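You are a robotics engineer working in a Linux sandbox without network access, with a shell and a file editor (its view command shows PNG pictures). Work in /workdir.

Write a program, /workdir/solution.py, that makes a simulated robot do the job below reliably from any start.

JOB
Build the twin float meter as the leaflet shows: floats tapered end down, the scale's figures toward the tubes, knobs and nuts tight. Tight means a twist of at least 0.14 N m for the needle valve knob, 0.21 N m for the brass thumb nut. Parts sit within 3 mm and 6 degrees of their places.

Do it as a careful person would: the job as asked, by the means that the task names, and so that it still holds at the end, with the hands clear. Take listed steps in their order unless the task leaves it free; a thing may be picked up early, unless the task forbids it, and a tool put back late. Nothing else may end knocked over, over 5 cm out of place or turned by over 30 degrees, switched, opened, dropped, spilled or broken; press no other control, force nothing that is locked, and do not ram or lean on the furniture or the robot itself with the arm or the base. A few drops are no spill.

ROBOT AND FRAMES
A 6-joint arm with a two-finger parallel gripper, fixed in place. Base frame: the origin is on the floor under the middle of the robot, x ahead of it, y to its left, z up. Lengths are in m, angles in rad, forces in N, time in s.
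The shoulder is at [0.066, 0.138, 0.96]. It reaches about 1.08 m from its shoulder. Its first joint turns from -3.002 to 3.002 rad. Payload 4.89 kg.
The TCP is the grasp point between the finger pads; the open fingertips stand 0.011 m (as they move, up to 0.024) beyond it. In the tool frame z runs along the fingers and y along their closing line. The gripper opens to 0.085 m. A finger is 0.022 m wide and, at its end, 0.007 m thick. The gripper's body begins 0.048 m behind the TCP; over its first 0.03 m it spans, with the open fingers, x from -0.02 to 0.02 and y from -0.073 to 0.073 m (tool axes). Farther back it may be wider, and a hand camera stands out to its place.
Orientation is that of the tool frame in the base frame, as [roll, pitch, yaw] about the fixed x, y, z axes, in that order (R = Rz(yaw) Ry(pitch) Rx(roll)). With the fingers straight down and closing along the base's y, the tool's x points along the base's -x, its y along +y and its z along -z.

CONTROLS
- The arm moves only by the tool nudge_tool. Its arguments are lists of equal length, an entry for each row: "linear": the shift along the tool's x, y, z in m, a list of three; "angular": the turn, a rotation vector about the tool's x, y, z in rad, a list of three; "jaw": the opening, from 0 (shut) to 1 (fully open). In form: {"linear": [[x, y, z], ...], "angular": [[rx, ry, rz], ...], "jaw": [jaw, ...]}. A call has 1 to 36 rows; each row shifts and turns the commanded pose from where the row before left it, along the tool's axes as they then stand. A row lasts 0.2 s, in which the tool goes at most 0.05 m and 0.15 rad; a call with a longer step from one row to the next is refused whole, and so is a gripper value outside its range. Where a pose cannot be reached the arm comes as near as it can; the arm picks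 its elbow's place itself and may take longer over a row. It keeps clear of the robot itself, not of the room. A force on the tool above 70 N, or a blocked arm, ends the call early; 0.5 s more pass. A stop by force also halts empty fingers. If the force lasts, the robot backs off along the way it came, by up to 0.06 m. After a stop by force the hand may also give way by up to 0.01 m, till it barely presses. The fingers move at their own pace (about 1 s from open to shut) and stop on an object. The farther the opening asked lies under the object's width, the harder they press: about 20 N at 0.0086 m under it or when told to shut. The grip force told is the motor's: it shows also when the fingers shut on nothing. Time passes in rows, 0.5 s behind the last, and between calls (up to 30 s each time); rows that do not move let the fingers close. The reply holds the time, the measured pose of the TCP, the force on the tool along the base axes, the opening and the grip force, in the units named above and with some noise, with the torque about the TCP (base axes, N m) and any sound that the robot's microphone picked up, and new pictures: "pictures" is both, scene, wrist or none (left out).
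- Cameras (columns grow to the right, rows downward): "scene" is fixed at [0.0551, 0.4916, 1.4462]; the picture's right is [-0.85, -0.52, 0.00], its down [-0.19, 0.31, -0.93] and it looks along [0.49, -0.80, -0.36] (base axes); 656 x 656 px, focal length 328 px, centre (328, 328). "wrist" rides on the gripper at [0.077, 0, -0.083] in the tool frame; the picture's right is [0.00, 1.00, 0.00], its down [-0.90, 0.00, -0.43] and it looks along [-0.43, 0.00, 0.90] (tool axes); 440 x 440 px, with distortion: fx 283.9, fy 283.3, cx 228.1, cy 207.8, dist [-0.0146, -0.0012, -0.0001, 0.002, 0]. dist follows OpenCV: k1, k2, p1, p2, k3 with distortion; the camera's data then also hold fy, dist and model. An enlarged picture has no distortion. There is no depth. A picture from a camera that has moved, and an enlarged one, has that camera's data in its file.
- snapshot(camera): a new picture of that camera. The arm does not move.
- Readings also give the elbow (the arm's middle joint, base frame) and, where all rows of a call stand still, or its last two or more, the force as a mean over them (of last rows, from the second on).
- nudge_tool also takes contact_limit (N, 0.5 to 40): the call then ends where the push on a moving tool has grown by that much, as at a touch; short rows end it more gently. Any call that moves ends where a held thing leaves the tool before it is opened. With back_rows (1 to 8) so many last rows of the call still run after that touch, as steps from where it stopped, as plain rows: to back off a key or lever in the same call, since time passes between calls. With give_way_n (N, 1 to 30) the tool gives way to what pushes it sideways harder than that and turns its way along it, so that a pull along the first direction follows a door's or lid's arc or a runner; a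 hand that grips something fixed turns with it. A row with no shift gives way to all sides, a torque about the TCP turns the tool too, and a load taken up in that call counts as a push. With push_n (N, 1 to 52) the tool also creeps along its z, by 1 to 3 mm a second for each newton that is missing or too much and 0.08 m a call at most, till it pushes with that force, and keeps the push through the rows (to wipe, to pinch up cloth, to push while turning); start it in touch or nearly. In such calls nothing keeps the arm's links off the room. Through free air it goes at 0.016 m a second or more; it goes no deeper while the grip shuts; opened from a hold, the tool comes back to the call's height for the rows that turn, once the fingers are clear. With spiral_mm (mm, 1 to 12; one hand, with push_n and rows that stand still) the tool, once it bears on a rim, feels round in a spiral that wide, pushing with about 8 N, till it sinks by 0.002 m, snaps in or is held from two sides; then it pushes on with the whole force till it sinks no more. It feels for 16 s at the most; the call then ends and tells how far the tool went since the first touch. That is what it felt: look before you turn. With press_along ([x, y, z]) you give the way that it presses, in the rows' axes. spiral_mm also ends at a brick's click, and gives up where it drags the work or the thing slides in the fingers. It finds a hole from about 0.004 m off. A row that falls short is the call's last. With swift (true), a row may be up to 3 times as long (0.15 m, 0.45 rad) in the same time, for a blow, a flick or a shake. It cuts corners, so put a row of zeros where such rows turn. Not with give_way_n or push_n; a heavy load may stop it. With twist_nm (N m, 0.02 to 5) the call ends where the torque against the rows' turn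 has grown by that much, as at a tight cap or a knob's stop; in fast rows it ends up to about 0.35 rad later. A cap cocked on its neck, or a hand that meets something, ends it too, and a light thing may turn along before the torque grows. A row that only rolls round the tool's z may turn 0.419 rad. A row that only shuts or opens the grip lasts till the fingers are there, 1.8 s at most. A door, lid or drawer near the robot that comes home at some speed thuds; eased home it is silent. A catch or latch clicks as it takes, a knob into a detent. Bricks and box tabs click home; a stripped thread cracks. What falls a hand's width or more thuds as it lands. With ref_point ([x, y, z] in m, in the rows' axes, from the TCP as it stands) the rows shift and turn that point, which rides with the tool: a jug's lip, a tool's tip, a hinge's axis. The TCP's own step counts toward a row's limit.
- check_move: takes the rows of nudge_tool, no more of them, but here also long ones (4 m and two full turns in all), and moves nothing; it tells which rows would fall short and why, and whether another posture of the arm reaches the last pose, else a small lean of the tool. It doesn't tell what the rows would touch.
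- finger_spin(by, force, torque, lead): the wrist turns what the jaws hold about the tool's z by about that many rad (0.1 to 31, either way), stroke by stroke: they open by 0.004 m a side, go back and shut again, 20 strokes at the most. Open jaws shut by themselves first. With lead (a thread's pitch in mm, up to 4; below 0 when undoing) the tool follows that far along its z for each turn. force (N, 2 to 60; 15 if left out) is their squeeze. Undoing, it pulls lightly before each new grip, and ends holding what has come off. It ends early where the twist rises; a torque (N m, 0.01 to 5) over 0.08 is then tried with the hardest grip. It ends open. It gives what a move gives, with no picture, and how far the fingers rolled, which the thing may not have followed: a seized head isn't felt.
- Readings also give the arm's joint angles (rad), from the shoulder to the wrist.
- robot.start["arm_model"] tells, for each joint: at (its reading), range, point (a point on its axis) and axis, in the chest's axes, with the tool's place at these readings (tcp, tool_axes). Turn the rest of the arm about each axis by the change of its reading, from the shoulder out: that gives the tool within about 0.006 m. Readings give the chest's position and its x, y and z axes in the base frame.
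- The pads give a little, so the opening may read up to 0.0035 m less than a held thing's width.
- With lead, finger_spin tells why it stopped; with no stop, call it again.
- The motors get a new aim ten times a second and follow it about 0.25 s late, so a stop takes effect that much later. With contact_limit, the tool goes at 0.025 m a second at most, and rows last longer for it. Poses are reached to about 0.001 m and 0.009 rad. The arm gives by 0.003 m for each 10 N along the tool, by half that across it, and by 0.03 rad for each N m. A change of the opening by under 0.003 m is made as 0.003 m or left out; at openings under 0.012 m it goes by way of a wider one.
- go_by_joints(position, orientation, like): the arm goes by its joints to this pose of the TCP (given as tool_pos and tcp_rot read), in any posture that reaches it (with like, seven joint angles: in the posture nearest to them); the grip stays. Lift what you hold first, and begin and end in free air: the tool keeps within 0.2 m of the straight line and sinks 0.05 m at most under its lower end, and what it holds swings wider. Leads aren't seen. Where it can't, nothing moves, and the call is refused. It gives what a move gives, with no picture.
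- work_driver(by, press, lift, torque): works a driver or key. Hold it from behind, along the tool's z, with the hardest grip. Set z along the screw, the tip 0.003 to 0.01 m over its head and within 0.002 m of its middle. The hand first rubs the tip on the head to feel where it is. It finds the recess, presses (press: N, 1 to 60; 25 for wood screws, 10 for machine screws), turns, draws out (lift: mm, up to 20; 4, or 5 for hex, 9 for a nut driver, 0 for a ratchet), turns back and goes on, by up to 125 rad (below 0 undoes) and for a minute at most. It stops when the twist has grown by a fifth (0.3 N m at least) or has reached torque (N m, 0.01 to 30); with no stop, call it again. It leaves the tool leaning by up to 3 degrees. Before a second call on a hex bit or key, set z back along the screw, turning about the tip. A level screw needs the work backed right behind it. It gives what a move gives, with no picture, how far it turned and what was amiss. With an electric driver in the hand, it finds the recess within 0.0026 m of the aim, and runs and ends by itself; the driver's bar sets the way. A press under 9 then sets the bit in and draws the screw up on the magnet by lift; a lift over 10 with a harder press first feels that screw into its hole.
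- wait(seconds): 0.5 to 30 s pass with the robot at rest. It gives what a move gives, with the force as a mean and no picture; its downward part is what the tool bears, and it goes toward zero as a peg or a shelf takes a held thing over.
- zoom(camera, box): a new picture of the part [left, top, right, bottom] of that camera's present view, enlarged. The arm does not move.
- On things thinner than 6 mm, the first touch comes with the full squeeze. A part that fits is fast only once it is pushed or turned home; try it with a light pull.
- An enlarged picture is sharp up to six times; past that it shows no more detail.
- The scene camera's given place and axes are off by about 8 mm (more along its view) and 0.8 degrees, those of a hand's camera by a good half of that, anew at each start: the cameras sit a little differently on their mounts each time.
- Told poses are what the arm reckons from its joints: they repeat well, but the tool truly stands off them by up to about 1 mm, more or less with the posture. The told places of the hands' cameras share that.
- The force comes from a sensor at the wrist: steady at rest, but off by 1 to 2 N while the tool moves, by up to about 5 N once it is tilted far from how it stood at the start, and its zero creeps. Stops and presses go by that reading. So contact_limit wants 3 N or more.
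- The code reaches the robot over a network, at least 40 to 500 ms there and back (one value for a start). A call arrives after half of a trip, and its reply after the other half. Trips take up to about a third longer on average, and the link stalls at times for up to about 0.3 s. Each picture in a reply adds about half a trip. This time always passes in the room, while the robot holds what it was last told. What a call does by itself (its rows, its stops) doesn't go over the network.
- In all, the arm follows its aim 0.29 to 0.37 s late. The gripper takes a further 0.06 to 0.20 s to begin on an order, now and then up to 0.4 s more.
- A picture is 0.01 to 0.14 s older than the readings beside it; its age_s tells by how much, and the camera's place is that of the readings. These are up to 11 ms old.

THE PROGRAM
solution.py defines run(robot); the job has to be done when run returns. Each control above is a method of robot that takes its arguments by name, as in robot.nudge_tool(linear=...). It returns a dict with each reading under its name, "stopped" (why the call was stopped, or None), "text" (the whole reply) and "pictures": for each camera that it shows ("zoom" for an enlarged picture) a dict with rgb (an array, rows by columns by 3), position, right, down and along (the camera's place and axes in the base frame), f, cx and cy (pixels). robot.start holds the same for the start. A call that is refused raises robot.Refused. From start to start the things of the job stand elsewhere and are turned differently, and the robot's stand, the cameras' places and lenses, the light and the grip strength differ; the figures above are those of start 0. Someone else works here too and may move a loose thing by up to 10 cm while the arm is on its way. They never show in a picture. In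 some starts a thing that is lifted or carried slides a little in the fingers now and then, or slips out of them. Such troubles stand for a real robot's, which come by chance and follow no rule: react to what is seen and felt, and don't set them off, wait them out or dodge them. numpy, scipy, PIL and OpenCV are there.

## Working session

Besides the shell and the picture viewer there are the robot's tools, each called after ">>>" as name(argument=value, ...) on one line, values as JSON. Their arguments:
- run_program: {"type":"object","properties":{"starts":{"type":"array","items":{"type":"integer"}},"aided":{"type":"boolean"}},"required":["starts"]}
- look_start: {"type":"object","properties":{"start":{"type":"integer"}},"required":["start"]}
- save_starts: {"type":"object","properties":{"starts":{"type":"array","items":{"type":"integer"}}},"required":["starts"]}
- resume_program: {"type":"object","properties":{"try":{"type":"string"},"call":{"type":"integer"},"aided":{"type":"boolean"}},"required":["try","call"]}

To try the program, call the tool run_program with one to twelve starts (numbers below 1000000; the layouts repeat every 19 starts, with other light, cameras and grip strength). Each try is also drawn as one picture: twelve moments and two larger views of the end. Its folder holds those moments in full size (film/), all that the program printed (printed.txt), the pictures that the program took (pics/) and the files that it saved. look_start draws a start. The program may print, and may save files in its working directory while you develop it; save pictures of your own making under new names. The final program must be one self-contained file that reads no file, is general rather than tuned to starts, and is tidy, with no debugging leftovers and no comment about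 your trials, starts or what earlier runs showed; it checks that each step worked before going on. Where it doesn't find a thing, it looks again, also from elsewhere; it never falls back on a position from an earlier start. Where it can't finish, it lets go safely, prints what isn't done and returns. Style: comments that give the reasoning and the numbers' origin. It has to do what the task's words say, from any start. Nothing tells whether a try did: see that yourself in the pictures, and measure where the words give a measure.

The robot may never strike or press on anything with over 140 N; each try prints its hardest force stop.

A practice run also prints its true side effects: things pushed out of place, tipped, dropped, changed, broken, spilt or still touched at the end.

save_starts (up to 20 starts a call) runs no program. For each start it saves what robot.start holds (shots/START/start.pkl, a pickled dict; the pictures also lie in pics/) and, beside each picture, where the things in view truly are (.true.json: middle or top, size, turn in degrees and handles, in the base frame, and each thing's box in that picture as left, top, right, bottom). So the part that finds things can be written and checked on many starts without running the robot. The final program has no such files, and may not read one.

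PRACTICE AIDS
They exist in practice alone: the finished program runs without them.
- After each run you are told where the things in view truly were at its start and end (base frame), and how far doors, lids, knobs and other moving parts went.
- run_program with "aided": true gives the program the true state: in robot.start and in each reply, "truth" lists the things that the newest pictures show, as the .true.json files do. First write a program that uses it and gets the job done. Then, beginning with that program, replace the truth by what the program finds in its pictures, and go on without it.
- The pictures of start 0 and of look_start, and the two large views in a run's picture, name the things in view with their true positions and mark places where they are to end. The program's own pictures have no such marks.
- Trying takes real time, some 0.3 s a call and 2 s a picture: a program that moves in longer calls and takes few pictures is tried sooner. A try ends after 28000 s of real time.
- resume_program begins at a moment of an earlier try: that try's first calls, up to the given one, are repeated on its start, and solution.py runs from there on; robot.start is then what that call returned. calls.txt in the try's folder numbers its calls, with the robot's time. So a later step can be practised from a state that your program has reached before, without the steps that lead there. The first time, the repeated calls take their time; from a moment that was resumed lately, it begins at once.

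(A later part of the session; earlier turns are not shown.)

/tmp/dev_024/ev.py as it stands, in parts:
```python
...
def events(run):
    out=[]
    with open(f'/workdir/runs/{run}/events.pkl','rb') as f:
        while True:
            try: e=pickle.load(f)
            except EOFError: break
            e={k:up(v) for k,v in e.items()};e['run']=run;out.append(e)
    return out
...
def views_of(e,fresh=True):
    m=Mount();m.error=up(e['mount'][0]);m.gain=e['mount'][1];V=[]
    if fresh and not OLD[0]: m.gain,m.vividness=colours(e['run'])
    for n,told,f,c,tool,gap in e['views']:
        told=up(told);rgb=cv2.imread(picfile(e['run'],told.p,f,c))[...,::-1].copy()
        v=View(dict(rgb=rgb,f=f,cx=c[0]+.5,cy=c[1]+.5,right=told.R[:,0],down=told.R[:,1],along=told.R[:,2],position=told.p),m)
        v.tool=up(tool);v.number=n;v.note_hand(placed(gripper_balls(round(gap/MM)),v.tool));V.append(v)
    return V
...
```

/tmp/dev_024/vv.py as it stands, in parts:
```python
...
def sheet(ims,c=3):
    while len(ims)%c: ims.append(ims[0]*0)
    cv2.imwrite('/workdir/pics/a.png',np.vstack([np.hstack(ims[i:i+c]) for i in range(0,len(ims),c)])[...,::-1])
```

```bash
cd /workdir/dev; cat vv.py; cat x_plates.py x_drop.py x_set.py x_layout.py; cat p20_models.py
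```

```text
exec(open('/workdir/dev/ev.py').read())
def pic(run,tag,n,k=0,kind=None,key='pose'):
    e=[e for e in events(run) if e['tag']==tag and e['n']==n][0];v=views_of(e)[k];im=v.rgb.copy()
    if kind is not None:
        for q in v.project(cont(v,kind.shape,e[key])): cv2.circle(im,tuple(np.rint(q).astype(int).tolist()),1,(255,0,255),-1)
    return cv2.resize(im,(420,420))
def sheet(ims,c=3):
    while len(ims)%c: ims.append(ims[0]*0)
    cv2.imwrite('/workdir/pics/a.png',np.vstack([np.hstack(ims[i:i+c]) for i in range(0,len(ims),c)])[...,::-1])
# stress: plates only, dropped again and again, among phantom tubes
def truth_of(name,B): return [(np.round(B.local(t['centre'])/MM).tolist(),t['tilt'],round((t['yaw']-np.degrees(B.yaw)+180)%360-180)) for t in SPY[0].T.values() if name in t['name']]
def jobrun(self):
    n=layout(self.world.robot);say('layout',n)
    w,h,f=self.world,self.hands,self.finder
    rng=np.random.default_rng(int(w.robot.start['pictures']['wrist']['rgb'].sum())+SEED)
    CAP[0]=DROPCAP;f.find_fixtures();report(self)
    for s in STEPS[:10]:
        p=Part(s.kind);w.parts.append(p);self.mount(p,s.end)
    for step,until in zip(STEPS[10:12],(0.66,0.9)):
        p=[p for p in w.parts if p.kind is step.kind][0]
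        for cycle in range(9):
            say('=====',step.kind.name,cycle)
            try:
                if p.on_base is not None:
                    p.on_base=None;DROP['due']=None;home=Seat([p.kind],w.holders[2 if p.kind is SCALE else 3].local,w.holders[2].carrier,16)
                    try:
                        h.pick(p,plan_move(w,p,home.pose));h.deliver(home);last=p.middle
                    except Trouble as e: say('TROUBLE',e);last=h.recover(p)
                    w.attitude,p.pose=p.pose.R,None;f.find(p,last)
                DROP['due']=int(rng.integers(2,22))
                self.fit_part(step);say('FITTED',truth_of(p.name,w.base.pose))
            except Trouble as e:
                say('FAILED',step.kind.name,e);DROP['due']=None
                if p.pose is None: w.parts.remove(p)
                break
            if SPY[0].clock>DROPCAP*until: break
Job.run=jobrun
# stress: lets go of parts on the way, in the layouts of DROPS
import os
DROP=dict(on=False,rng=None,due=None)
_pass=World.pass_through
def pass_through(self,corners,**o):
    if self.held is not None and DROP['due'] is not None:
        poses=[q for a,b in zip(corners,corners[1:]) for q in self.arm.linkage.way(a,b,0.04,0.14)]
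        if DROP['due']<len(poses):
            arm=self.arm;k=DROP['due'];DROP['due']=None
            arm.follow(poses[:k+1],rest=0);P=arm.pose@self.in_hand
            say('DROP',self.held.name,'from',np.round(self.base.pose.local(P.p)/MM).tolist())
            arm.set_gap(min(arm.gap+6*MM,FULL_GAP));arm.set_gap(0)
            raise Trouble('dropped on purpose')
        DROP['due']-=len(poses)
    _pass(self,corners,**o)
World.pass_through=pass_through
NEEDS={2:[4,6,8,12,13,14],3:[5,7,9,12,13,14],4:[6,8,12,13,14],5:[7,9,12,13,14],8:[12,13,14],9:[12,13,14],12:[13,14]}
_jobrun=Job.run
def jobrun(self):
    n=layout(self.world.robot);say('layout',n,os.getcwd())
    if n not in DROPS: return _jobrun(self)
    rng=np.random.default_rng(int(self.world.robot.start['pictures']['wrist']['rgb'].sum())+SEED)
    Screwing.__enter__=lambda s:s;Screwing.__exit__=lambda s,*a:None;Screwing.screw_in=Screwing.tighten=lambda s:None
    for s in STEPS:
        if s.kind in THREADS: s.end=s.release
    CAP[0]=DROPCAP;self.finder.find_fixtures();report(self);skip=set()
    for i,step in enumerate(STEPS):
        if i in skip: continue
        say('=====',step.kind.name);big=step.kind.plate or step.kind is HEAD
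        DROP['due']=int(rng.integers(0,22 if step.kind.plate else 16)) if rng.random()<(0.9 if big else PDROP) else None
        try: self.fit_part(step)
        except Trouble as e:
            say('FAILED',step.kind.name,e);skip|=set(NEEDS.get(i,[]));DROP['due']=None
            for p in [p for p in self.world.parts if p.kind is step.kind and p.pose is None][:1]: self.world.parts.remove(p)
Job.run=jobrun
_find=Finder.find
def find(self,part,last_seen=None):
    _find(self,part,last_seen)
    c=[t for t in SPY[0].T.values() if part.name in t['name']];B=self.world.base.pose
    say('FOUND',None if part.pose is None else (np.round(B.local(part.middle)/MM).tolist(),round(np.degrees(angle(part.pose.axis,EZ)))),'true',[(np.round(B.local(t['centre'])/MM).tolist(),t['tilt'],round((t['yaw']-np.degrees(B.yaw)+180)%360-180)) for t in c])
Finder.find=find
DROPS=set(range(19));SEED=0;PDROP=0.4;DROPCAP=2100
SIG={0: [0.06, 0.49, 1.45, -0.04], 1: [0.22, 0.64, 1.45, -0.82], 2: [0.06, -0.5, 1.28, -0.85], 3: [0.23, -0.5, 1.44, -0.24], 4: [0.4, -0.5, 1.28, -0.79], 5: [0.4, 0.64, 1.29, -0.84], 6: [0.22, -0.65, 1.44, -1.0], 7: [0.4, 0.64, 1.45, -1.44], 8: [0.4, -0.65, 1.44, -1.09], 9: [0.22, -0.5, 1.44, -0.21], 10: [0.4, 0.49, 1.45, -0.81], 11: [0.22, -0.64, 1.28, -1.65], 12: [0.06, -0.65, 1.28, -0.69], 13: [0.4, 0.64, 1.28, -1.36], 14: [0.4, -0.65, 1.44, -0.46], 15: [0.4, -0.65, 1.28, -1.3], 16: [0.4, 0.64, 1.29, -1.06], 17: [0.23, 0.64, 1.29, -0.11], 18: [0.06, -0.65, 1.28, -0.93]}
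def layout(robot):
    s=robot.start;v=np.r_[s['pictures']['scene']['position'],s['joint angles'][0]]
    return min(SIG,key=lambda n:np.abs(v-SIG[n]).sum())


# ------------------------------------------------------- the things of the job
# All sizes are in mm, measured by fitting these models to enlarged pictures. Each thing's frame
# has its origin under its middle and z up, as it stands in the finished meter.

BENCH_HEIGHT = 0.74

BLOCK_TOP, PORT_TOP, ROD_TOP = 40, 49, 184
TUBE_LINE, ROD_X, SOCKET_X, PORT_X, PORT_Y = 8, 54, 22, 34, -45
FRONT_SLOT, BACK_SLOT = -18, 34

# The base's x runs to the right and its y to the back, as seen from the knobs' side.
BASE = Shape(
    [Box((-90, 90), (-68, 68), (0, 14)), Box((-66, 66), (-60, 44), (0, BLOCK_TOP)),
     Box((-88, 88), (-18, -2), (14, 36))]
    + [Post(s * ROD_X, TUBE_LINE, 4, (BLOCK_TOP, ROD_TOP)) for s in (-1, 1)]
    + [Post(s * PORT_X, PORT_Y, 8, (BLOCK_TOP, PORT_TOP)) for s in (-1, 1)],
    [rectangle(0, -8, BLOCK_TOP + 0.2, 66, 52, (24, 20), 4),
     circle(-SOCKET_X, TUBE_LINE, BLOCK_TOP + 0.2, 17, 32), circle(SOCKET_X, TUBE_LINE, BLOCK_TOP + 0.2, 14, 28)]
    + [rectangle(0, y, BLOCK_TOP + 0.2, 40.3, 2.3, (16, 2), 1) for y in (FRONT_SLOT, BACK_SLOT)]
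    + [circle(s * PORT_X, PORT_Y, PORT_TOP + 0.3, r, n) for s in (-1, 1) for r, n in ((7.9, 20), (4.3, 14))]
    + [circle(s * ROD_X, TUBE_LINE, ROD_TOP, 3, 10) for s in (-1, 1)],
    [(s * ROD_X, TUBE_LINE, (4, BLOCK_TOP + 3), (4, 160), 10) for s in (-1, 1)])


def bush_shape(r):
    return turned_shape([(0, 0), (r - 1.2, 0), (r, 1.2), (r, 18), (r - 1.9, 18), (r - 3.1, 16.8), (r - 3.1, 8), (0, 8)],
                        [circle(0, 0, 8, 1.4, 8)])


def stop_shape(r):
    return turned_shape([(0, 0), (r - 6.3, 0), (r - 4.8, 1.5), (r - 4.8, 8), (r - 1, 8), (r, 9), (r, 19),
                         (r - 1, 20), (0, 20)])


def float_shape(r, foot):
    return turned_shape([(0, 0), (foot, 0), (r, 6), (r, 19), (r, 22.5), (r - 0.4, 23), (0, 23)])


KNOB_SHAPE = turned_shape([(0, 0), (1, 0), (3, 3.6), (3, 8.5), (5.8, 8.5), (5.8, 16.5), (12, 16.5), (13, 17.4),
                           (13, 28.7), (11.9, 30), (0, 30)])
NUT_SHAPE = turned_shape([(4.3, 0), (8, 0), (8, 5), (13.2, 5), (14, 5.8), (14, 14), (13.2, 15), (4.3, 15)])


def tube_shape(r):
    """Clear glass: it hides nothing of itself and is known by its five dark rings."""
    rings = [circle(0, 0, z, r, 36, DARK_LINE) for z in (20, 35, 50, 65, 80)]
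    ends = [circle(0, 0, z, r, 20) for z in (0, 100)]
    return Shape([Lathe([(r - 3, 0), (r, 0), (r, 100), (r - 3, 100)])], rings + ends,
                 [(0, 0, (r, 0), (r, 100), 12)], opaque=[])


def plate_shape(half, opaque, marks):
    """A plate 80 x 104 with its face toward -y; marks are edges on that face as (x, z, x, z)."""
    edges = [rectangle(0, 0, z, 40, half, (16, 2), 0.7) for z in (0, 104)]
    edges += [segment((s * 40, y, 1), (s * 40, y, 103), 12) for s in (-1, 1) for y in (-half, half)]
    edges += [segment((a, -half, b), (c, -half, d), int(2 + np.hypot(c - a, d - b) / 5)) for a, b, c, d in marks]
    return Shape([Box((-40, 40), (-half, half), (0, 104))], edges, opaque=[Box((-40, 40), (-half, half), opaque)])


# The plates are 4 mm thick, less where their edges are rounded. Both edges of the clear guard's foot show.
SCALE_SHAPE = plate_shape(1.6, (0, 104), [(s * 17, 94, s * 38, 94) for s in (-1, 1)]
                          + [(s * 15.7, 95, s * 15.7, 102) for s in (-1, 1)])
GUARD_SHAPE = plate_shape(1.85, (16, 104), [(-39, 94.3, 39, 94.3)])
HEAD_SHAPE = Shape([Box((-66, 66), (-17, 17), (0, 16))],
                   [rectangle(0, 0, z, 66, 17, (24, 8), 5) for z in (0, 16)]
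                   + [circle(s * ROD_X, 0, 16, 4.7, 20) for s in (-1, 1)])

TRAY_FLOOR, TRAY_RIM = 4, 12


def tray_shape(holders, edges):
    rims = [Box((-125, 125), sorted((s * 126, s * 130)), (0, TRAY_RIM)) for s in (-1, 1)]
    rims += [Box(sorted((s * 121, s * 125)), (-130, 130), (0, TRAY_RIM)) for s in (-1, 1)]
    return Shape([Box((-125, 125), (-130, 130), (0, TRAY_FLOOR))] + rims + holders,
                 [rectangle(0, 0, TRAY_RIM, 124.3 - w, 129.3 - w, (30, 30), 5) for w in (0, 3)] + edges)


TUBE_HOLDERS = ((-60.5, 84, 16.5), (39.5, 84, 13.5))
KNOB_HOLDERS = ((-88, -87), (-28, -87))
SCALE_HOLDER, GUARD_HOLDER = 103.5, 47.5
TUBE_TRAY = tray_shape([Post(x, y, r, (0, 16)) for x, y, r in TUBE_HOLDERS],
                       [circle(x, y, 16, r - w, 16) for x, y, r in TUBE_HOLDERS for w in (0, 3)])
FRAME_TRAY = tray_shape([Box((-46, 46), (y - 6, y + 6), (0, 20)) for y in (SCALE_HOLDER, GUARD_HOLDER)]
                        + [Post(x, y, 7, (0, 12)) for x, y in KNOB_HOLDERS],
                        [rectangle(0, y, 20, 46, 6, (10, 2)) for y in (SCALE_HOLDER, GUARD_HOLDER)]
                        + [circle(x, y, 12, r, 10) for x, y in KNOB_HOLDERS for r in (3.5, 7)])


# An A3 sheet that leans back by 27 degrees. It is found within 6 mm, so it is made 8 mm wider.
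LEAFLET = Shape([Tent(218, 135, 260, 270)], [])


# -------------------------------------------------------------------- paints

class Paint:
    """A colour, as windows of hue (degrees), saturation and value; each may count less than fully.

    The windows hold about 98 % of a paint's pixels, once the trays and the bench are balanced to FURNITURE.
    """
    SOFTNESS = np.array([3, 0.06, 0.06], np.float32)

    def __init__(self, *windows):
        self.windows = [(np.array(w[:3], np.float32).T, w[3] if len(w) > 3 else 1) for w in windows]

    def likeness(self, hsv):
        return np.max([weight * np.clip(np.minimum(hsv - low, high - hsv) / self.SOFTNESS + 0.5, 0, 1).min(-1)
                       for (low, high), weight in self.windows], 0)


FURNITURE = np.array([(178, 167, 147), (71, 93, 114)])  # the trays' beige and the bench's blue in plain light
ANY_HUE = (-70, 310)
RED = Paint(((-15, 14), (0.5, 2), (0.15, 2)))
ORANGE = Paint(((15, 32), (0.7, 2), (0.25, 2)))
YELLOW = Paint(((41, 56), (0.66, 2), (0.25, 2)))
GREEN = Paint(((105, 155), (0.35, 2), (0.04, 2)))
BLUE = Paint(((213, 235), (0.5, 2), (0.15, 2)))
BLACK = Paint((ANY_HUE, (-1, 0.55), (-1, 0.24)), (ANY_HUE, (-1, 0.55), (-1, 0.33), 0.5))
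# In the light that a tray throws back, white is as beige as the tray, so beige doesn't speak against it.
WHITE = Paint((ANY_HUE, (-1, 0.13), (0.5, 2)), ((15, 75), (-1, 0.36), (0.25, 2), 0.5))
# Bare metal takes on the colours round it.
SILVER = Paint((ANY_HUE, (-1, 0.15), (0.5, 2)), (ANY_HUE, (-1, 0.4), (0.25, 2), 0.45))
# Where brass glints it is nearly white, which speaks for it only a little.
BRASS = Paint(((24, 47), (0.34, 0.72), (0.2, 2)), (ANY_HUE, (-1, 0.5), (0.92, 2), 0.6))
# Glass tints the beige trays and the blue bench toward the hues that lie between the two. Seen
# steeply it hardly does, so their own colours speak only a little against it.
GLASS = Paint(((49, 206), (-1, 0.33), (0.28, 2)), (ANY_HUE, (-1, 2), (-1, 2), 0.33))
# A single pane may not tint a tray at all, but it always dulls the bench's blue from 0.37 to about 0.2.
PANE = Paint(((49, 220), (-1, 0.28), (0.28, 2)), ((-70, 200), (-1, 2), (-1, 2), 0.5),
             ((215, 310), (-1, 2), (-1, 2), 0.5), (ANY_HUE, (-1, 2), (-1, 0.3), 0.5))


class Coat:
    """A convex piece of a thing in one paint. With `beyond`, a direction and a distance (mm), it is
    drawn only for eyes on the far side of that plane: there it covers the coats listed before.
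    Each of its pixels counts `weight` times."""

    def __init__(self, paint, points, beyond=None, weight=1):
        self.paint, self.points, self.beyond, self.weight = paint, points, beyond, weight

    def shows(self, eye):
        return self.beyond is None or eye @ self.beyond[0] > self.beyond[1] * MM


def hoops(*profile, at=(0, 0)):
    """Points round an upright axis, at each (radius, height) of a profile."""
    return np.concatenate([circle(*at, z, r, 16).points for r, z in profile])


def block(xs, ys, zs):
    return box_corners(Box(xs, ys, zs))


# What the fixtures have in the paints of the parts.
BASE_COATS = ([Coat(paint, block((-92, 92), (-70, 70), (0, 14))) for paint in (BLACK, PANE)]
              + [Coat(paint, block((-68, 68), (-62, 46), (14, 42))) for paint in (WHITE, PANE)]
              + [Coat(BRASS, hoops((11, BLOCK_TOP), (11, PORT_TOP), at=(s * PORT_X, PORT_Y))) for s in (-1, 1)]
              + [Coat(BRASS, block(sorted((s * 66, s * 90)), (-21, 1), (14, 38))) for s in (-1, 1)])
LEAFLET_COATS = [Coat(None, LEAFLET.solids[0].corners)]


# --------------------------------------------------------------------- parts

ROUND = np.radians(np.arange(0, 360, 10))
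ACROSS, ENDWISE = np.radians([0, 180]), np.radians([90, 270])


class Kind:
    """A sort of part. The pads may bear on it across `width`, between the heights of `band` (mm),
    with the tool's x at one of the azimuths round the part's axis. The last coat without a
    `beyond` is the one by which it is looked for. `mirrored` parts may go in either end up."""

    def __init__(self, name, shape, coats, width, band, azimuths=ROUND, mirrored=False):
        self.name, self.shape, self.coats, self.mirrored = name, shape, coats, mirrored
        self.azimuths, self.turned, self.plate = azimuths, azimuths is ROUND, azimuths is ENDWISE
        self.width, self.band = width * MM, np.array(band) * MM
        self.paint = [coat.paint for coat in coats if coat.beyond is None][-1]
        self.hull = np.concatenate([coat.points for coat in coats])


def bush_kind(name, r):
    return Kind(name, bush_shape(r), [Coat(GREEN, hoops((r - 1.2, 0), (r, 1.2), (r, 18)))], 2 * r, (1.2, 18))


def tube_kind(name, r):
    return Kind(name, tube_shape(r), [Coat(GLASS, hoops((r, 0), (r, 100)))], 2 * r, (60, 100), mirrored=True)


def float_kind(name, r, foot, paint):
    cap = hoops((r, 19), (r, 23))
    coats = [Coat(SILVER, cap), Coat(paint, hoops((foot, 0), (r, 6), (r, 19))), Coat(SILVER, cap, (EZ, 19))]
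    return Kind(name, float_shape(r, foot), coats, 2 * r, (6, 22.5))


def stop_kind(name, r):
    coats = [Coat(ORANGE, hoops((r - 6.3, 0), (r - 4.8, 1.5), (r - 4.8, 8))), Coat(ORANGE, hoops((r, 8.5), (r, 19.5)))]
    return Kind(name, stop_shape(r), coats, 2 * r, (9, 19))


STEM = hoops((5.8, 8.5), (5.8, 16.5))
KNOB = Kind("needle valve knob", KNOB_SHAPE,
            [Coat(SILVER, hoops((1, 0), (3, 3.6), (3, 8.5))), Coat(BRASS, STEM),
             Coat(YELLOW, hoops((13, 17), (13, 29.5))), Coat(BRASS, STEM, (-EZ, -16.5))], 26, (17.4, 28.7))
WIDE_BUSH, NARROW_BUSH = bush_kind("wide tube bush", 16.5), bush_kind("narrow tube bush", 13.5)
WIDE_TUBE, NARROW_TUBE = tube_kind("wide sight tube", 13), tube_kind("narrow sight tube", 10)
WIDE_FLOAT, NARROW_FLOAT = float_kind("wide float", 9, 6, RED), float_kind("narrow float", 6.25, 4, BLACK)
WIDE_STOP, NARROW_STOP = stop_kind("wide float stop", 14.5), stop_kind("narrow float stop", 11.5)
# The plates are held by their edges: at their slots a finger on a face would meet the stops.
# Their small marks are surer signs than their faces, so they are given as much weight.
SCALE = Kind("scale plate", SCALE_SHAPE,
             [Coat(WHITE, block((-40, 40), (-2, 2), (0, 104))),
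              Coat(RED, block((-38, -16), (-2, -2), (95, 103)), (-EY, 2), 35),
              Coat(BLACK, block((16, 38), (-2, -2), (95, 103)), (-EY, 2), 35)], 80, (10, 104), ENDWISE)
GUARD = Kind("splash guard", GUARD_SHAPE,
             [Coat(PANE, block((-40, 40), (-2, 2), (0, 94))),
              Coat(BLUE, block((-40, 40), (-2, 2), (94, 104)), weight=10)], 80, (10, 104), ENDWISE)
HEAD = Kind("head block", HEAD_SHAPE, [Coat(BLUE, block((-66, 66), (-17, 17), (0, 16)))], 34, (0, 16), ACROSS, True)
NUT = Kind("brass thumb nut", NUT_SHAPE,
           [Coat(BRASS, hoops((8, 0), (8, 5))), Coat(BRASS, hoops((14, 5.4), (14, 14.6))),
            Coat(BLACK, hoops((4.3, 15)), (EZ, 15)), Coat(BLACK, hoops((4.3, 0)), (-EZ, 0))], 28, (5.8, 14))
```

```bash
cd /workdir/dev; cat ev.py; cat > /tmp/a1.py <<'E'
exec(open('/workdir/dev/vv.py').read())
import sys
for run,lo in (('025_start226',1055),('025_start216',1146)):
    ev=[e for e in events(run) if e['tag']=='inspect' and e['n']>lo][:1]
    for e in ev: print(run,e['n'],len(e['views']),e['place'])
ims=[]
for run,lo in (('025_start226',1055),('025_start216',1146),('025_start222',257)):
    e=[e for e in events(run) if e['tag']=='inspect' and e['n']>lo][0]
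    ims+=[cv2.resize(v.rgb,(420,420)) for v in views_of(e)][:2]
sheet(ims,2)
E
OMP_NUM_THREADS=1 python3 /tmp/a1.py; sed -n '/  257 /,/FAILED/p' ../runs/025_start222/log.txt | cut -c1-300 | head -40;  sed -n '/  601 /,/FAILED/p' ../runs/025_start208/log.txt | cut -c1-300 | head -40
```

```text
# rebuilds worlds and views from a run's events.pkl
exec(open('/workdir/dev/lib.py').read())
class R_: pass
def up(x): return Pose(x[1],x[2]) if isinstance(x,tuple) and len(x)==3 and isinstance(x[0],str) and x[0]=='pose' else x
def events(run):
    out=[]
    with open(f'/workdir/runs/{run}/events.pkl','rb') as f:
        while True:
            try: e=pickle.load(f)
            except EOFError: break
            e={k:up(v) for k,v in e.items()};e['run']=run;out.append(e)
    return out
import json
@functools.lru_cache(None)
def picindex(run):
    fs=sorted(glob.glob(f'/workdir/runs/{run}/pics/*_zoom.json'));js=[json.load(open(f)) for f in fs]
    js=[j.get('camera',j) if isinstance(j.get('camera'),dict) else j for j in js]
    return fs,np.array([[*np.multiply(j['position'],1e4),j['f'],j['cx'],j['cy']] for j in js])
def picfile(run,p,f,c):
    fs,A=picindex(run);d=np.abs(A-[*(p*1e4),f,c[0]+.5,c[1]+.5]).sum(1);assert d.min()<3,d.min()
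    return fs[d.argmin()][:-4]+'png'
OLD=[False]
@functools.lru_cache(None)
def colours(run):
    s=[e for e in events(run) if e['tag']=='survey'][0];V=views_of(s,False);m=Mount()
    balance(m,V,[t for t in world_of(s).things if t.name=='tray']);return m.gain,m.vividness
def views_of(e,fresh=True):
    m=Mount();m.error=up(e['mount'][0]);m.gain=e['mount'][1];V=[]
    if fresh and not OLD[0]: m.gain,m.vividness=colours(e['run'])
    for n,told,f,c,tool,gap in e['views']:
        told=up(told);rgb=cv2.imread(picfile(e['run'],told.p,f,c))[...,::-1].copy()
        v=View(dict(rgb=rgb,f=f,cx=c[0]+.5,cy=c[1]+.5,right=told.R[:,0],down=told.R[:,1],along=told.R[:,2],position=told.p),m)
        v.tool=up(tool);v.number=n;v.note_hand(placed(gripper_balls(round(gap/MM)),v.tool));V.append(v)
    return V
def world_of(e):
    r=R_();r.start=pickle.load(open('/workdir/shots/0/start.pkl','rb'));w=World(r)
    w.arm.pose=w.arm.aim=e['tool'];w.arm.gap=e['gap'];w.in_hand=e['in_hand']
    for name,tube,pose,mounted in e['things']:
        pose=up(pose)
        if name=='meter base': w.base.pose=pose
        elif name=='leaflet': w.things.append(Thing(name,LEAFLET,pose,LEAFLET_COATS))
        elif name=='tray':
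            t=Thing(name,TUBE_TRAY if tube else FRAME_TRAY,pose);w.things.append(t)
            w.holders+=[Seat([kind], at_mm(x, y, TRAY_FLOOR), t, 12) for kind, (x, y, _) in zip((WIDE_TUBE, NARROW_TUBE), TUBE_HOLDERS)] if tube else [Seat([SCALE, GUARD], at_mm(0, y, TRAY_FLOOR), t, 16) for y in (SCALE_HOLDER, GUARD_HOLDER)]
        elif name in KINDS:
            p=Part(KINDS[name],pose);w.parts.append(p)
            if mounted: p.on_base=w.base.pose.inverse()@pose
            if name==e['held'] and w.held is None: w.held=p
    return w
def cont(v,shape,pose,others=()): return seen_contour(v,shape,pose,others).points
   257  113 TROUBLE dropped on purpose []
   269  119 inspect 2 ['scale plate q1.00 c1.00 s0.29 e0.30 n131 at [270.0, 55.0, 38.0] tilt 89']
   279  123 inspect 2 ['scale plate q0.45 c0.36 s0.03 e0.12 n148 at [256.0, 34.0, 35.0] tilt 83']
   313  153 guesses scale plate 50 [(np.float64(0.88), [0.275, 0.054, 0.026])]
   327  157 inspect 2 ['scale plate q0.72 c0.52 s0.03 e0.23 n143 at [266.0, 36.0, 41.0] tilt 88']
   339  161 inspect 2 ['scale plate q1.61 c1.00 s0.00 e0.61 n133 at [271.0, 56.0, 51.0] tilt 35']
   346  163 look round scale plate q1.61 c1.00 s0.00 e0.61 n133 at [271.0, 56.0, 51.0] tilt 35 [0, np.float32(-0.3), 0, np.float32(-0.6)] [0.  0.8 0.6]
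   346  163 FOUND ([271.0, 56.0, 51.0], 35) true [([272.0, 49.0, 61.0], 35, 0)]
   346  163 plan seat 1.45 grip [-0.0, -6.1, 86.5] 30 slant 5
   349  165 hover scale plate q0.00 c0.00 s0.00 e0.00 n1 at [271.0, 56.0, 51.0] tilt 35 [0.0, 0.0, 0.0]
   349  165 TROUBLE it isn't where it was seen []
   358  170 inspect 2 ['scale plate q0.63 c0.44 s0.02 e0.22 n143 at [268.0, 38.0, 42.0] tilt 86']
   364  172 inspect 3 ['scale plate q0.59 c0.37 s0.03 e0.25 n226 at [274.0, 44.0, 38.0] tilt 96']
   401  202 guesses scale plate 50 [(np.float64(0.58), [0.277, 0.049, 0.03])]
   414  206 inspect 2 ['scale plate q0.49 c0.39 s0.09 e0.18 n117 at [256.0, 32.0, 28.0] tilt 75']
   414  206 guesses scale plate 10 []
   501  276 guesses scale plate 50 [(np.float64(0.9), [0.271, 0.055, 0.038]), (np.float64(0.84), [0.27, 0.054, 0.044])]
   519  280 inspect 2 ['scale plate q0.57 c0.38 s0.03 e0.22 n130 at [267.0, 47.0, 29.0] tilt 86']
   526  282 inspect 3 ['scale plate q0.43 c0.37 s0.05 e0.11 n192 at [253.0, 34.0, 34.0] tilt 82']
   526  282 guesses scale plate 10 [(np.float64(0.84), [0.27, 0.054, 0.044]), (np.float64(0.77), [0.284, 0.06, 0.038]), (np.float64(0.7), [0.27, 0.066, 0.045])]
   526  282 FOUND None true [([272.0, 49.0, 61.0], 35, 0)]
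   526  282 FAILED scale plate the scale plate wasn't found
   601  270 TROUBLE dropped on purpose []
   613  276 inspect 2 ['scale plate q0.46 c0.65 s0.10 e0.11 n50 at [282.0, -16.0, 30.0] tilt 89']
   644  306 guesses scale plate 50 [(np.float64(0.53), [0.178, -0.078, 0.056]), (np.float64(0.48), [0.183, -0.081, 0.056])]
   658  310 inspect 2 ['scale plate q0.03 c0.93 s0.00 e0.00 n1 at [146.0, -180.0, 55.0] tilt 4']
   658  310 guesses scale plate 10 [(np.float64(0.56), [0.177, -0.081, 0.057])]
   744  380 guesses scale plate 50 [(np.float64(0.52), [0.162, -0.081, 0.056])]
   763  384 inspect 2 ['scale plate q0.21 c0.08 s0.04 e0.17 n85 at [211.0, -15.0, 59.0] tilt 5']
   763  384 guesses scale plate 10 []
   763  384 FOUND None true [([147.0, -82.0, 62.0], 9, -1)]
   763  384 FAILED scale plate the scale plate wasn't foundTraceback (most recent call last):
  File "/tmp/a1.py", line 8, in <module>
    e=[e for e in events(run) if e['tag']=='inspect' and e['n']>lo][0]
      ~~~~~~~~~~~~~~~~~~~~~~~~~~~~~~~~~~~~~~~~~~~~~~~~~~~~~~~~~~~~~^^^
IndexError: list index out of range
```

View /workdir/pics/a.png

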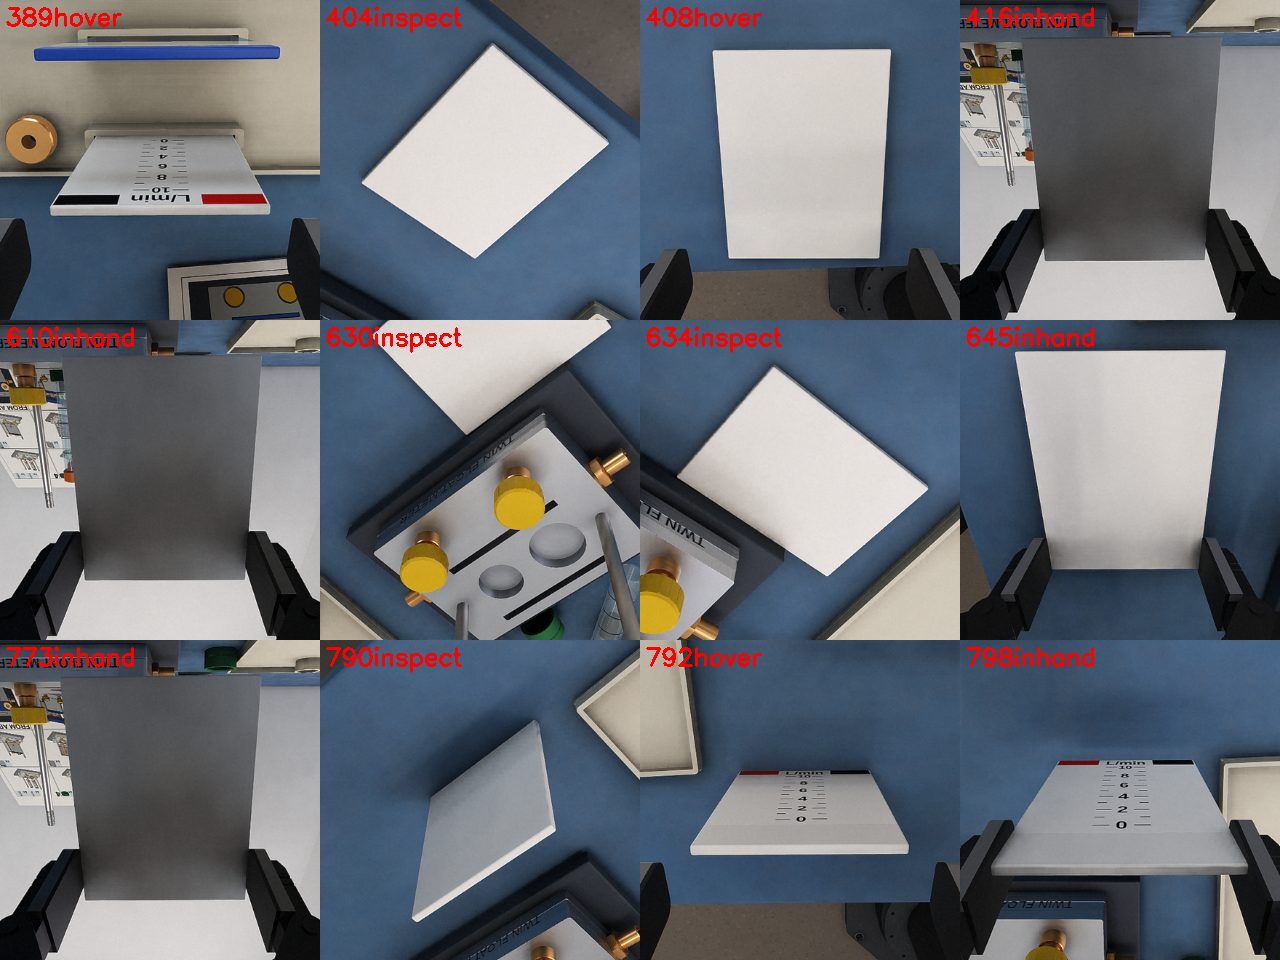

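```bash
cd /workdir/dev; cat > /tmp/a1.py <<'E'
exec(open('/workdir/dev/vv.py').read())
ims=[]
for run,lo in (('025_start226',452),('025_start216',561),('025_start222',114),('025_start222',158),('025_start208',300),('025_start208',380)):
    e=[e for e in events(run) if e['tag']=='inspect' and e['n']>lo][0]
    print(run,e['n'])
    ims+=[cv2.resize(v.rgb,(330,330)) for v in views_of(e)][:2]
sheet(ims,4)
E
OMP_NUM_THREADS=1 python3 /tmp/a1.py
```

```text
025_start226 458
025_start216 567
025_start222 119
025_start222 161
025_start208 310
025_start208 384
```

View /workdir/pics/a.png

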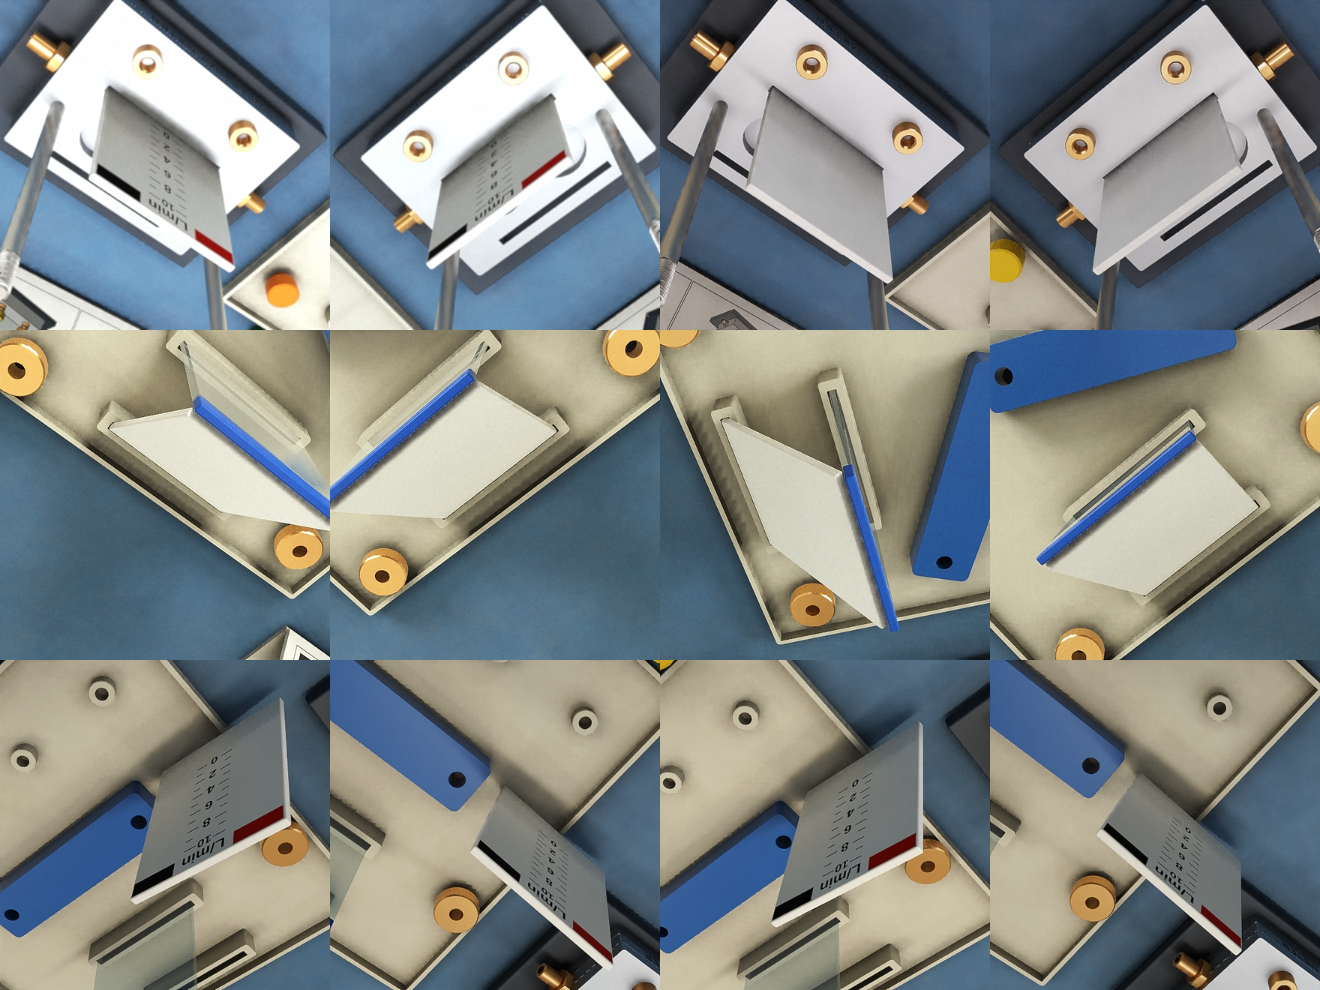

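```bash
cd /workdir; sed -n '/^   639  323 plan/,/^   773 /p' runs/025_start222/log.txt | cut -c1-230 | head -70; grep -n -i "tray" runs/025_start222/log.txt | head; cat dev/p75_fixtures.py
```

```text
   639  323 plan 0 6.38 grip [-0.0, -11.1, 51.8] 60 slant 39
   648  325 hover splash guard q1.47 c0.96 s0.03 e0.54 n116 at [93.0, -159.0, 10.0] tilt 99 [0.0, -0.9, 0.0]
   655  328 touch down True [0.5, -0.3, -3.7] 1.6 [1.6 0.7 1.7]
   658  330 shut 80.2 27.8 [ 1.1  0.1 -0.6]
   666  333 inhand 0.51 108 0.51 True [-0.4, 0.2, 0.1] [ 0.4  0.1 -0.3] gap 80.2
   677  337   lower True 0.1 [ 2.8 -1.3 -0.6] [ 0.03  0.04 -0.2 ] [0.6, -0.9, 0.1]
   677  337 feel [0.0, 0.0, 0.0] above 0.1 off [0.6, -0.9, 0.1]
   679  338 slot end False [40.0, 0.0, 10.0] [ 3.5 -1.6 -0.9]
   682  339 righted False [ 2.3 -0.6  5.7] [ 0.12 -0.26 -0.27] [-0.3, 1.2, 13.5]
   683  340   lower False 19.6 [ 3.1 -0.1  1.1] [ 0.   -0.03 -0.36] [0.0, 0.0, 0.0]
   683  340 slot above 13.6
   688  343 inhand 0.55 108 0.55 True [0.6, 0.1, 0.2] [0.2 0.2 0. ] gap 80.2
   698  347   lower False 5.0 [ 2.5 -0.6  0.5] [ 0.04  0.09 -0.19] [0.0, 0.0, 0.0]
   699  348   lower False 5.0 [ 2.7 -0.8  0.9] [ 0.01  0.11 -0.23] [0.0, 0.0, 0.0]
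   699  348 feel [0.0, 0.0, 0.0] above 5.0 off [-0.2, -0.2, 5.0]
   704  351   lower True -0.1 [ 3.1 -1.1 -0.4] [ 0.07  0.1  -0.24] [0.2, -0.5, -0.1]
   704  351 feel [0.3, -0.3, 0.0] above -0.1 off [0.5, -1.0, -0.1]
   706  352 slot end False [40.0, 0.5, 10.0] [ 2.5 -0.8 -0.8]
   709  353 righted True [ 2.3 -0.8  0. ] [ 0.03 -0.01 -0.25] [-1.0, 1.1, 13.6]
   710  354   lower False 19.4 [ 2.8 -0.9  1.1] [ 0.1   0.05 -0.29] [0.0, 0.0, 0.0]
   710  354 slot above 13.4
   715  357 inhand 0.52 108 0.52 True [-0.3, -0.2, -0.0] [ 0.1  0.  -0. ] gap 80.2
   725  361   lower False 4.6 [2.4 0.3 0.4] [ 0.08  0.17 -0.33] [0.0, 0.0, 0.0]
   727  362   lower True 0.1 [ 2.5 -1.4  0.1] [ 0.16  0.12 -0.16] [0.0, 0.0, 0.1]
   727  362 feel [0.0, 0.0, 0.0] above 0.1 off [-0.0, -0.3, 0.2]
   729  363 slot end False [40.3, 0.1, 10.1] [ 2.7 -0.9  0. ]
   732  364 righted True [ 2.8 -0.6  0.6] [ 0.05  0.09 -0.32] [-0.1, 0.7, 13.8]
   733  365   lower False 19.6 [ 2.6 -0.8  1.3] [ 0.11  0.07 -0.27] [0.0, 0.0, 0.0]
   733  365 slot above 13.6
   738  368 inhand 0.55 108 0.55 True [0.5, -0.2, 0.1] [0.2 0.1 0. ] gap 80.2
   748  372   lower True -0.1 [ 2.7 -1.6  0.3] [ 0.15  0.18 -0.17] [0.2, -0.7, -0.1]
   748  372 feel [0.0, 0.0, 0.0] above -0.1 off [-0.0, -0.9, -0.1]
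   750  373 slot end False [40.0, -0.0, 10.0] [ 2.7 -0.9  0.5]
   753  374 righted False [ 1.2 -0.5 -0.6] [ 0.02  0.06 -0.22] [0.5, 0.6, 10.0]
   756  375   lower False 5.1 [ 2.1 -1.4  0.6] [ 0.06  0.1  -0.13] [0.0, 0.0, 0.0]
   757  376   lower False 5.0 [ 2.2 -1.2  0.7] [ 0.09  0.07 -0.16] [0.0, 0.0, 0.0]
   757  376 slot above -1.0
   773  383 inspect 2 ['splash guard q1.43 c0.91 s0.00 e0.53 n167 at [270.0, 76.0, 56.0] tilt 0', 'head block q0.22 c0.00 s0.00 e0.48 n36 at [275.0, -33.0, 66.0] tilt 87']
36:   235  104 found tray [-1.5, 1.2] 0 0 
37:   235  104 found tray [0.2, 1.9] 0 0 
393:  2026  806 end tube parts tray [-257.4, -53.3, 8.0] [0.74, 0.756] 0


# ------------------------------------------------------ the bench's fixtures

def bench_blue(rgb):
    red, green, blue = np.moveaxis(rgb + 1.0, -1, 0)
    return (blue > 1.22 * red) & (green > 1.1 * red) & (blue > 40)


def lightness(view, dark):
    """From 0 for pixels that are coloured or darker than a share of white, to 1 for white ones."""
    least = view.rgb.min(2)
    return np.clip((least / np.percentile(least, 95) - dark) / (0.85 - dark), 0, 1)


def bench_outline(views):
    """The corners of the blue bench top, as far as the views show it."""
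    plan = Plan((0, 0), 1.3, 5 * MM)
    blue = np.max([plan.draw(view, bench_blue(view.rgb), BENCH_HEIGHT) for view in views], 0) > 0.5
    count, labels, stats, _ = cv2.connectedComponentsWithStats(blue.astype(np.uint8))
    if count < 2:
        raise Trouble("the bench isn't in the pictures")
    return cv2.convexHull(plan.places[labels == 1 + stats[1:, cv2.CC_STAT_AREA].argmax()].astype(np.float32))


def find_bench(picture):
    """The bench's frame from the scene camera: in its middle, with y away from the robot."""
    middle, (wide, deep), degrees = cv2.minAreaRect(bench_outline([View(picture, Mount())]))
    back = np.radians(degrees + 90 * (wide > deep))
    back += np.pi * (heading(back)[:2] @ middle < 0)
    return level_pose((*middle, BENCH_HEIGHT), back - np.pi / 2)


# Seen from above: the base is a light block with two dark slots on a dark plate, a tray a light
# square on the dark bench, and the leaflet's foot a light bar with the bench before it.
BASE_PATTERN = [(-80, 80, -68, 58, -1), (-66, 66, -60, 44, 1)] + [
    (-40, 40, y - 2.5, y + 2.5, -3) for y in (FRONT_SLOT, BACK_SLOT)]
TRAY_PATTERN = [(-145, 145, -150, 150, -1), (-125, 125, -130, 130, 1), (-105, 105, -110, 110, 0)]
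LEAFLET_PATTERN = [(-235, 235, -20, 25, -1), (-210, 210, 0, 25, 1)]
LEVEL = (0, 0, 1e3, 1e5, 1e5, 0)  # the stiffness for a thing that stands on a known floor


def match_pattern(view, light, pattern, height, near, reach, turn_reach):
    """The pose within reach (m, rad) of another at which a pattern fits a picture best."""
    size = np.abs([r[:4] for r in pattern]).max() * MM
    plan = Plan(near.p, reach + 1.2 * size, (reach + size) / 100)
    yaws = near.yaw + np.arange(-turn_reach, turn_reach + 0.01, plan.cell / size)
    _, x, y, yaw = plan.find(plan.draw(view, light, BENCH_HEIGHT + height * MM, 0.3), pattern, yaws)
    return level_pose((x, y, BENCH_HEIGHT), yaw)


def spot_base(view, near, reach, turn_reach, others=()):
    """The base's fit to one picture. Its height is left free, as the camera may be off its told place."""
    pose = match_pattern(view, lightness(view, 0), BASE_PATTERN, BLOCK_TOP, near, reach, turn_reach)
    rough = Fit([view], BASE, pose, (5, 4, 4, 3, 3, 2), (0, 0, 0.2, 100, 100, 0), others)
    return Fit([view], BASE, rough.pose, (2, 2, 1.5, 1.5, 1, 1, 1), others=others)


def calibrate(mount, fits):
    """Finds the camera's error on its mount that makes all fits of the base agree; gives the base's pose."""
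    seen = []
    for fit in fits:
        points = seen_contour(fit.views[0], BASE, fit.pose).points
        seen.append((fit.views[0], fit.pose.local(points), fit.views[0].project(points)))

    def misses(x):
        mount.error = Pose(x[:3], turn(x[3:6]))
        base = level_pose((x[6], x[7], BENCH_HEIGHT), x[8])
        return np.concatenate([(view.project(base(points)) - pixels).ravel() for view, points, pixels in seen])

    best = least_squares(misses, np.r_[np.zeros(6), fits[0].pose.p[:2], fits[0].pose.yaw], x_scale=0.01).x
    misses(best)
    return level_pose((best[6], best[7], BENCH_HEIGHT), best[8])


def spot_leaflet(view, base):
    return match_pattern(view, lightness(view, 0.5), LEAFLET_PATTERN, 0, base @ Pose((0, 0.15, 0)), 0.15, 0.3)


def spot_trays(overview, views, base):
    """The trays to both sides of the base; their holders tell which is which."""
    fits = []
    for side in (-1, 1):
        pose = match_pattern(overview, lightness(overview, 0.3), TRAY_PATTERN, TRAY_RIM,
                             base @ Pose((side * 0.27, -0.05, 0)), 0.1, 0.6)
        near = [view for view in views if view.shows(pose(box_corners(TUBE_TRAY))).any()]
        fits.append([Fit(near, shape, pose, (8, 6, 4, 3, 2, 1.5, 1.5), LEVEL) for shape in (TUBE_TRAY, FRAME_TRAY)])
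    (left_tube, left_frame), (right_tube, right_frame) = fits
    return max((left_tube, right_frame), (right_tube, left_frame), key=lambda pair: pair[0].support + pair[1].support)


def balance(mount, views, trays):
    """Sets the camera's gains and vividness so that the trays and the bench take on their true colours."""
    floor = np.array(list(itertools.product(range(-110, 111, 10), range(-110, 111, 10), [TRAY_FLOOR]))) * MM
    floors = np.concatenate([tray.pose(floor) for tray in trays])
    # Parts cover only a small share of both, so the medians are theirs.
    beige = np.concatenate([view.sample(view.rgb, view.project(floors)[None])[0, view.shows(floors)] for view in views])
    blue = np.concatenate([view.rgb[bench_blue(view.rgb)][::9] for view in views])
    seen, true = np.log([np.median(beige, 0), np.median(blue, 0)]), np.log(FURNITURE)
    seen_tint, true_tint = (colours - colours.mean(1, keepdims=True) for colours in (seen, true))
    mount.vividness = np.linalg.norm(true_tint[0] - true_tint[1]) / np.linalg.norm(seen_tint[0] - seen_tint[1])
    mount.gain = np.exp(true.mean() - seen.mean() + (true_tint / mount.vividness - seen_tint).mean(0))
```

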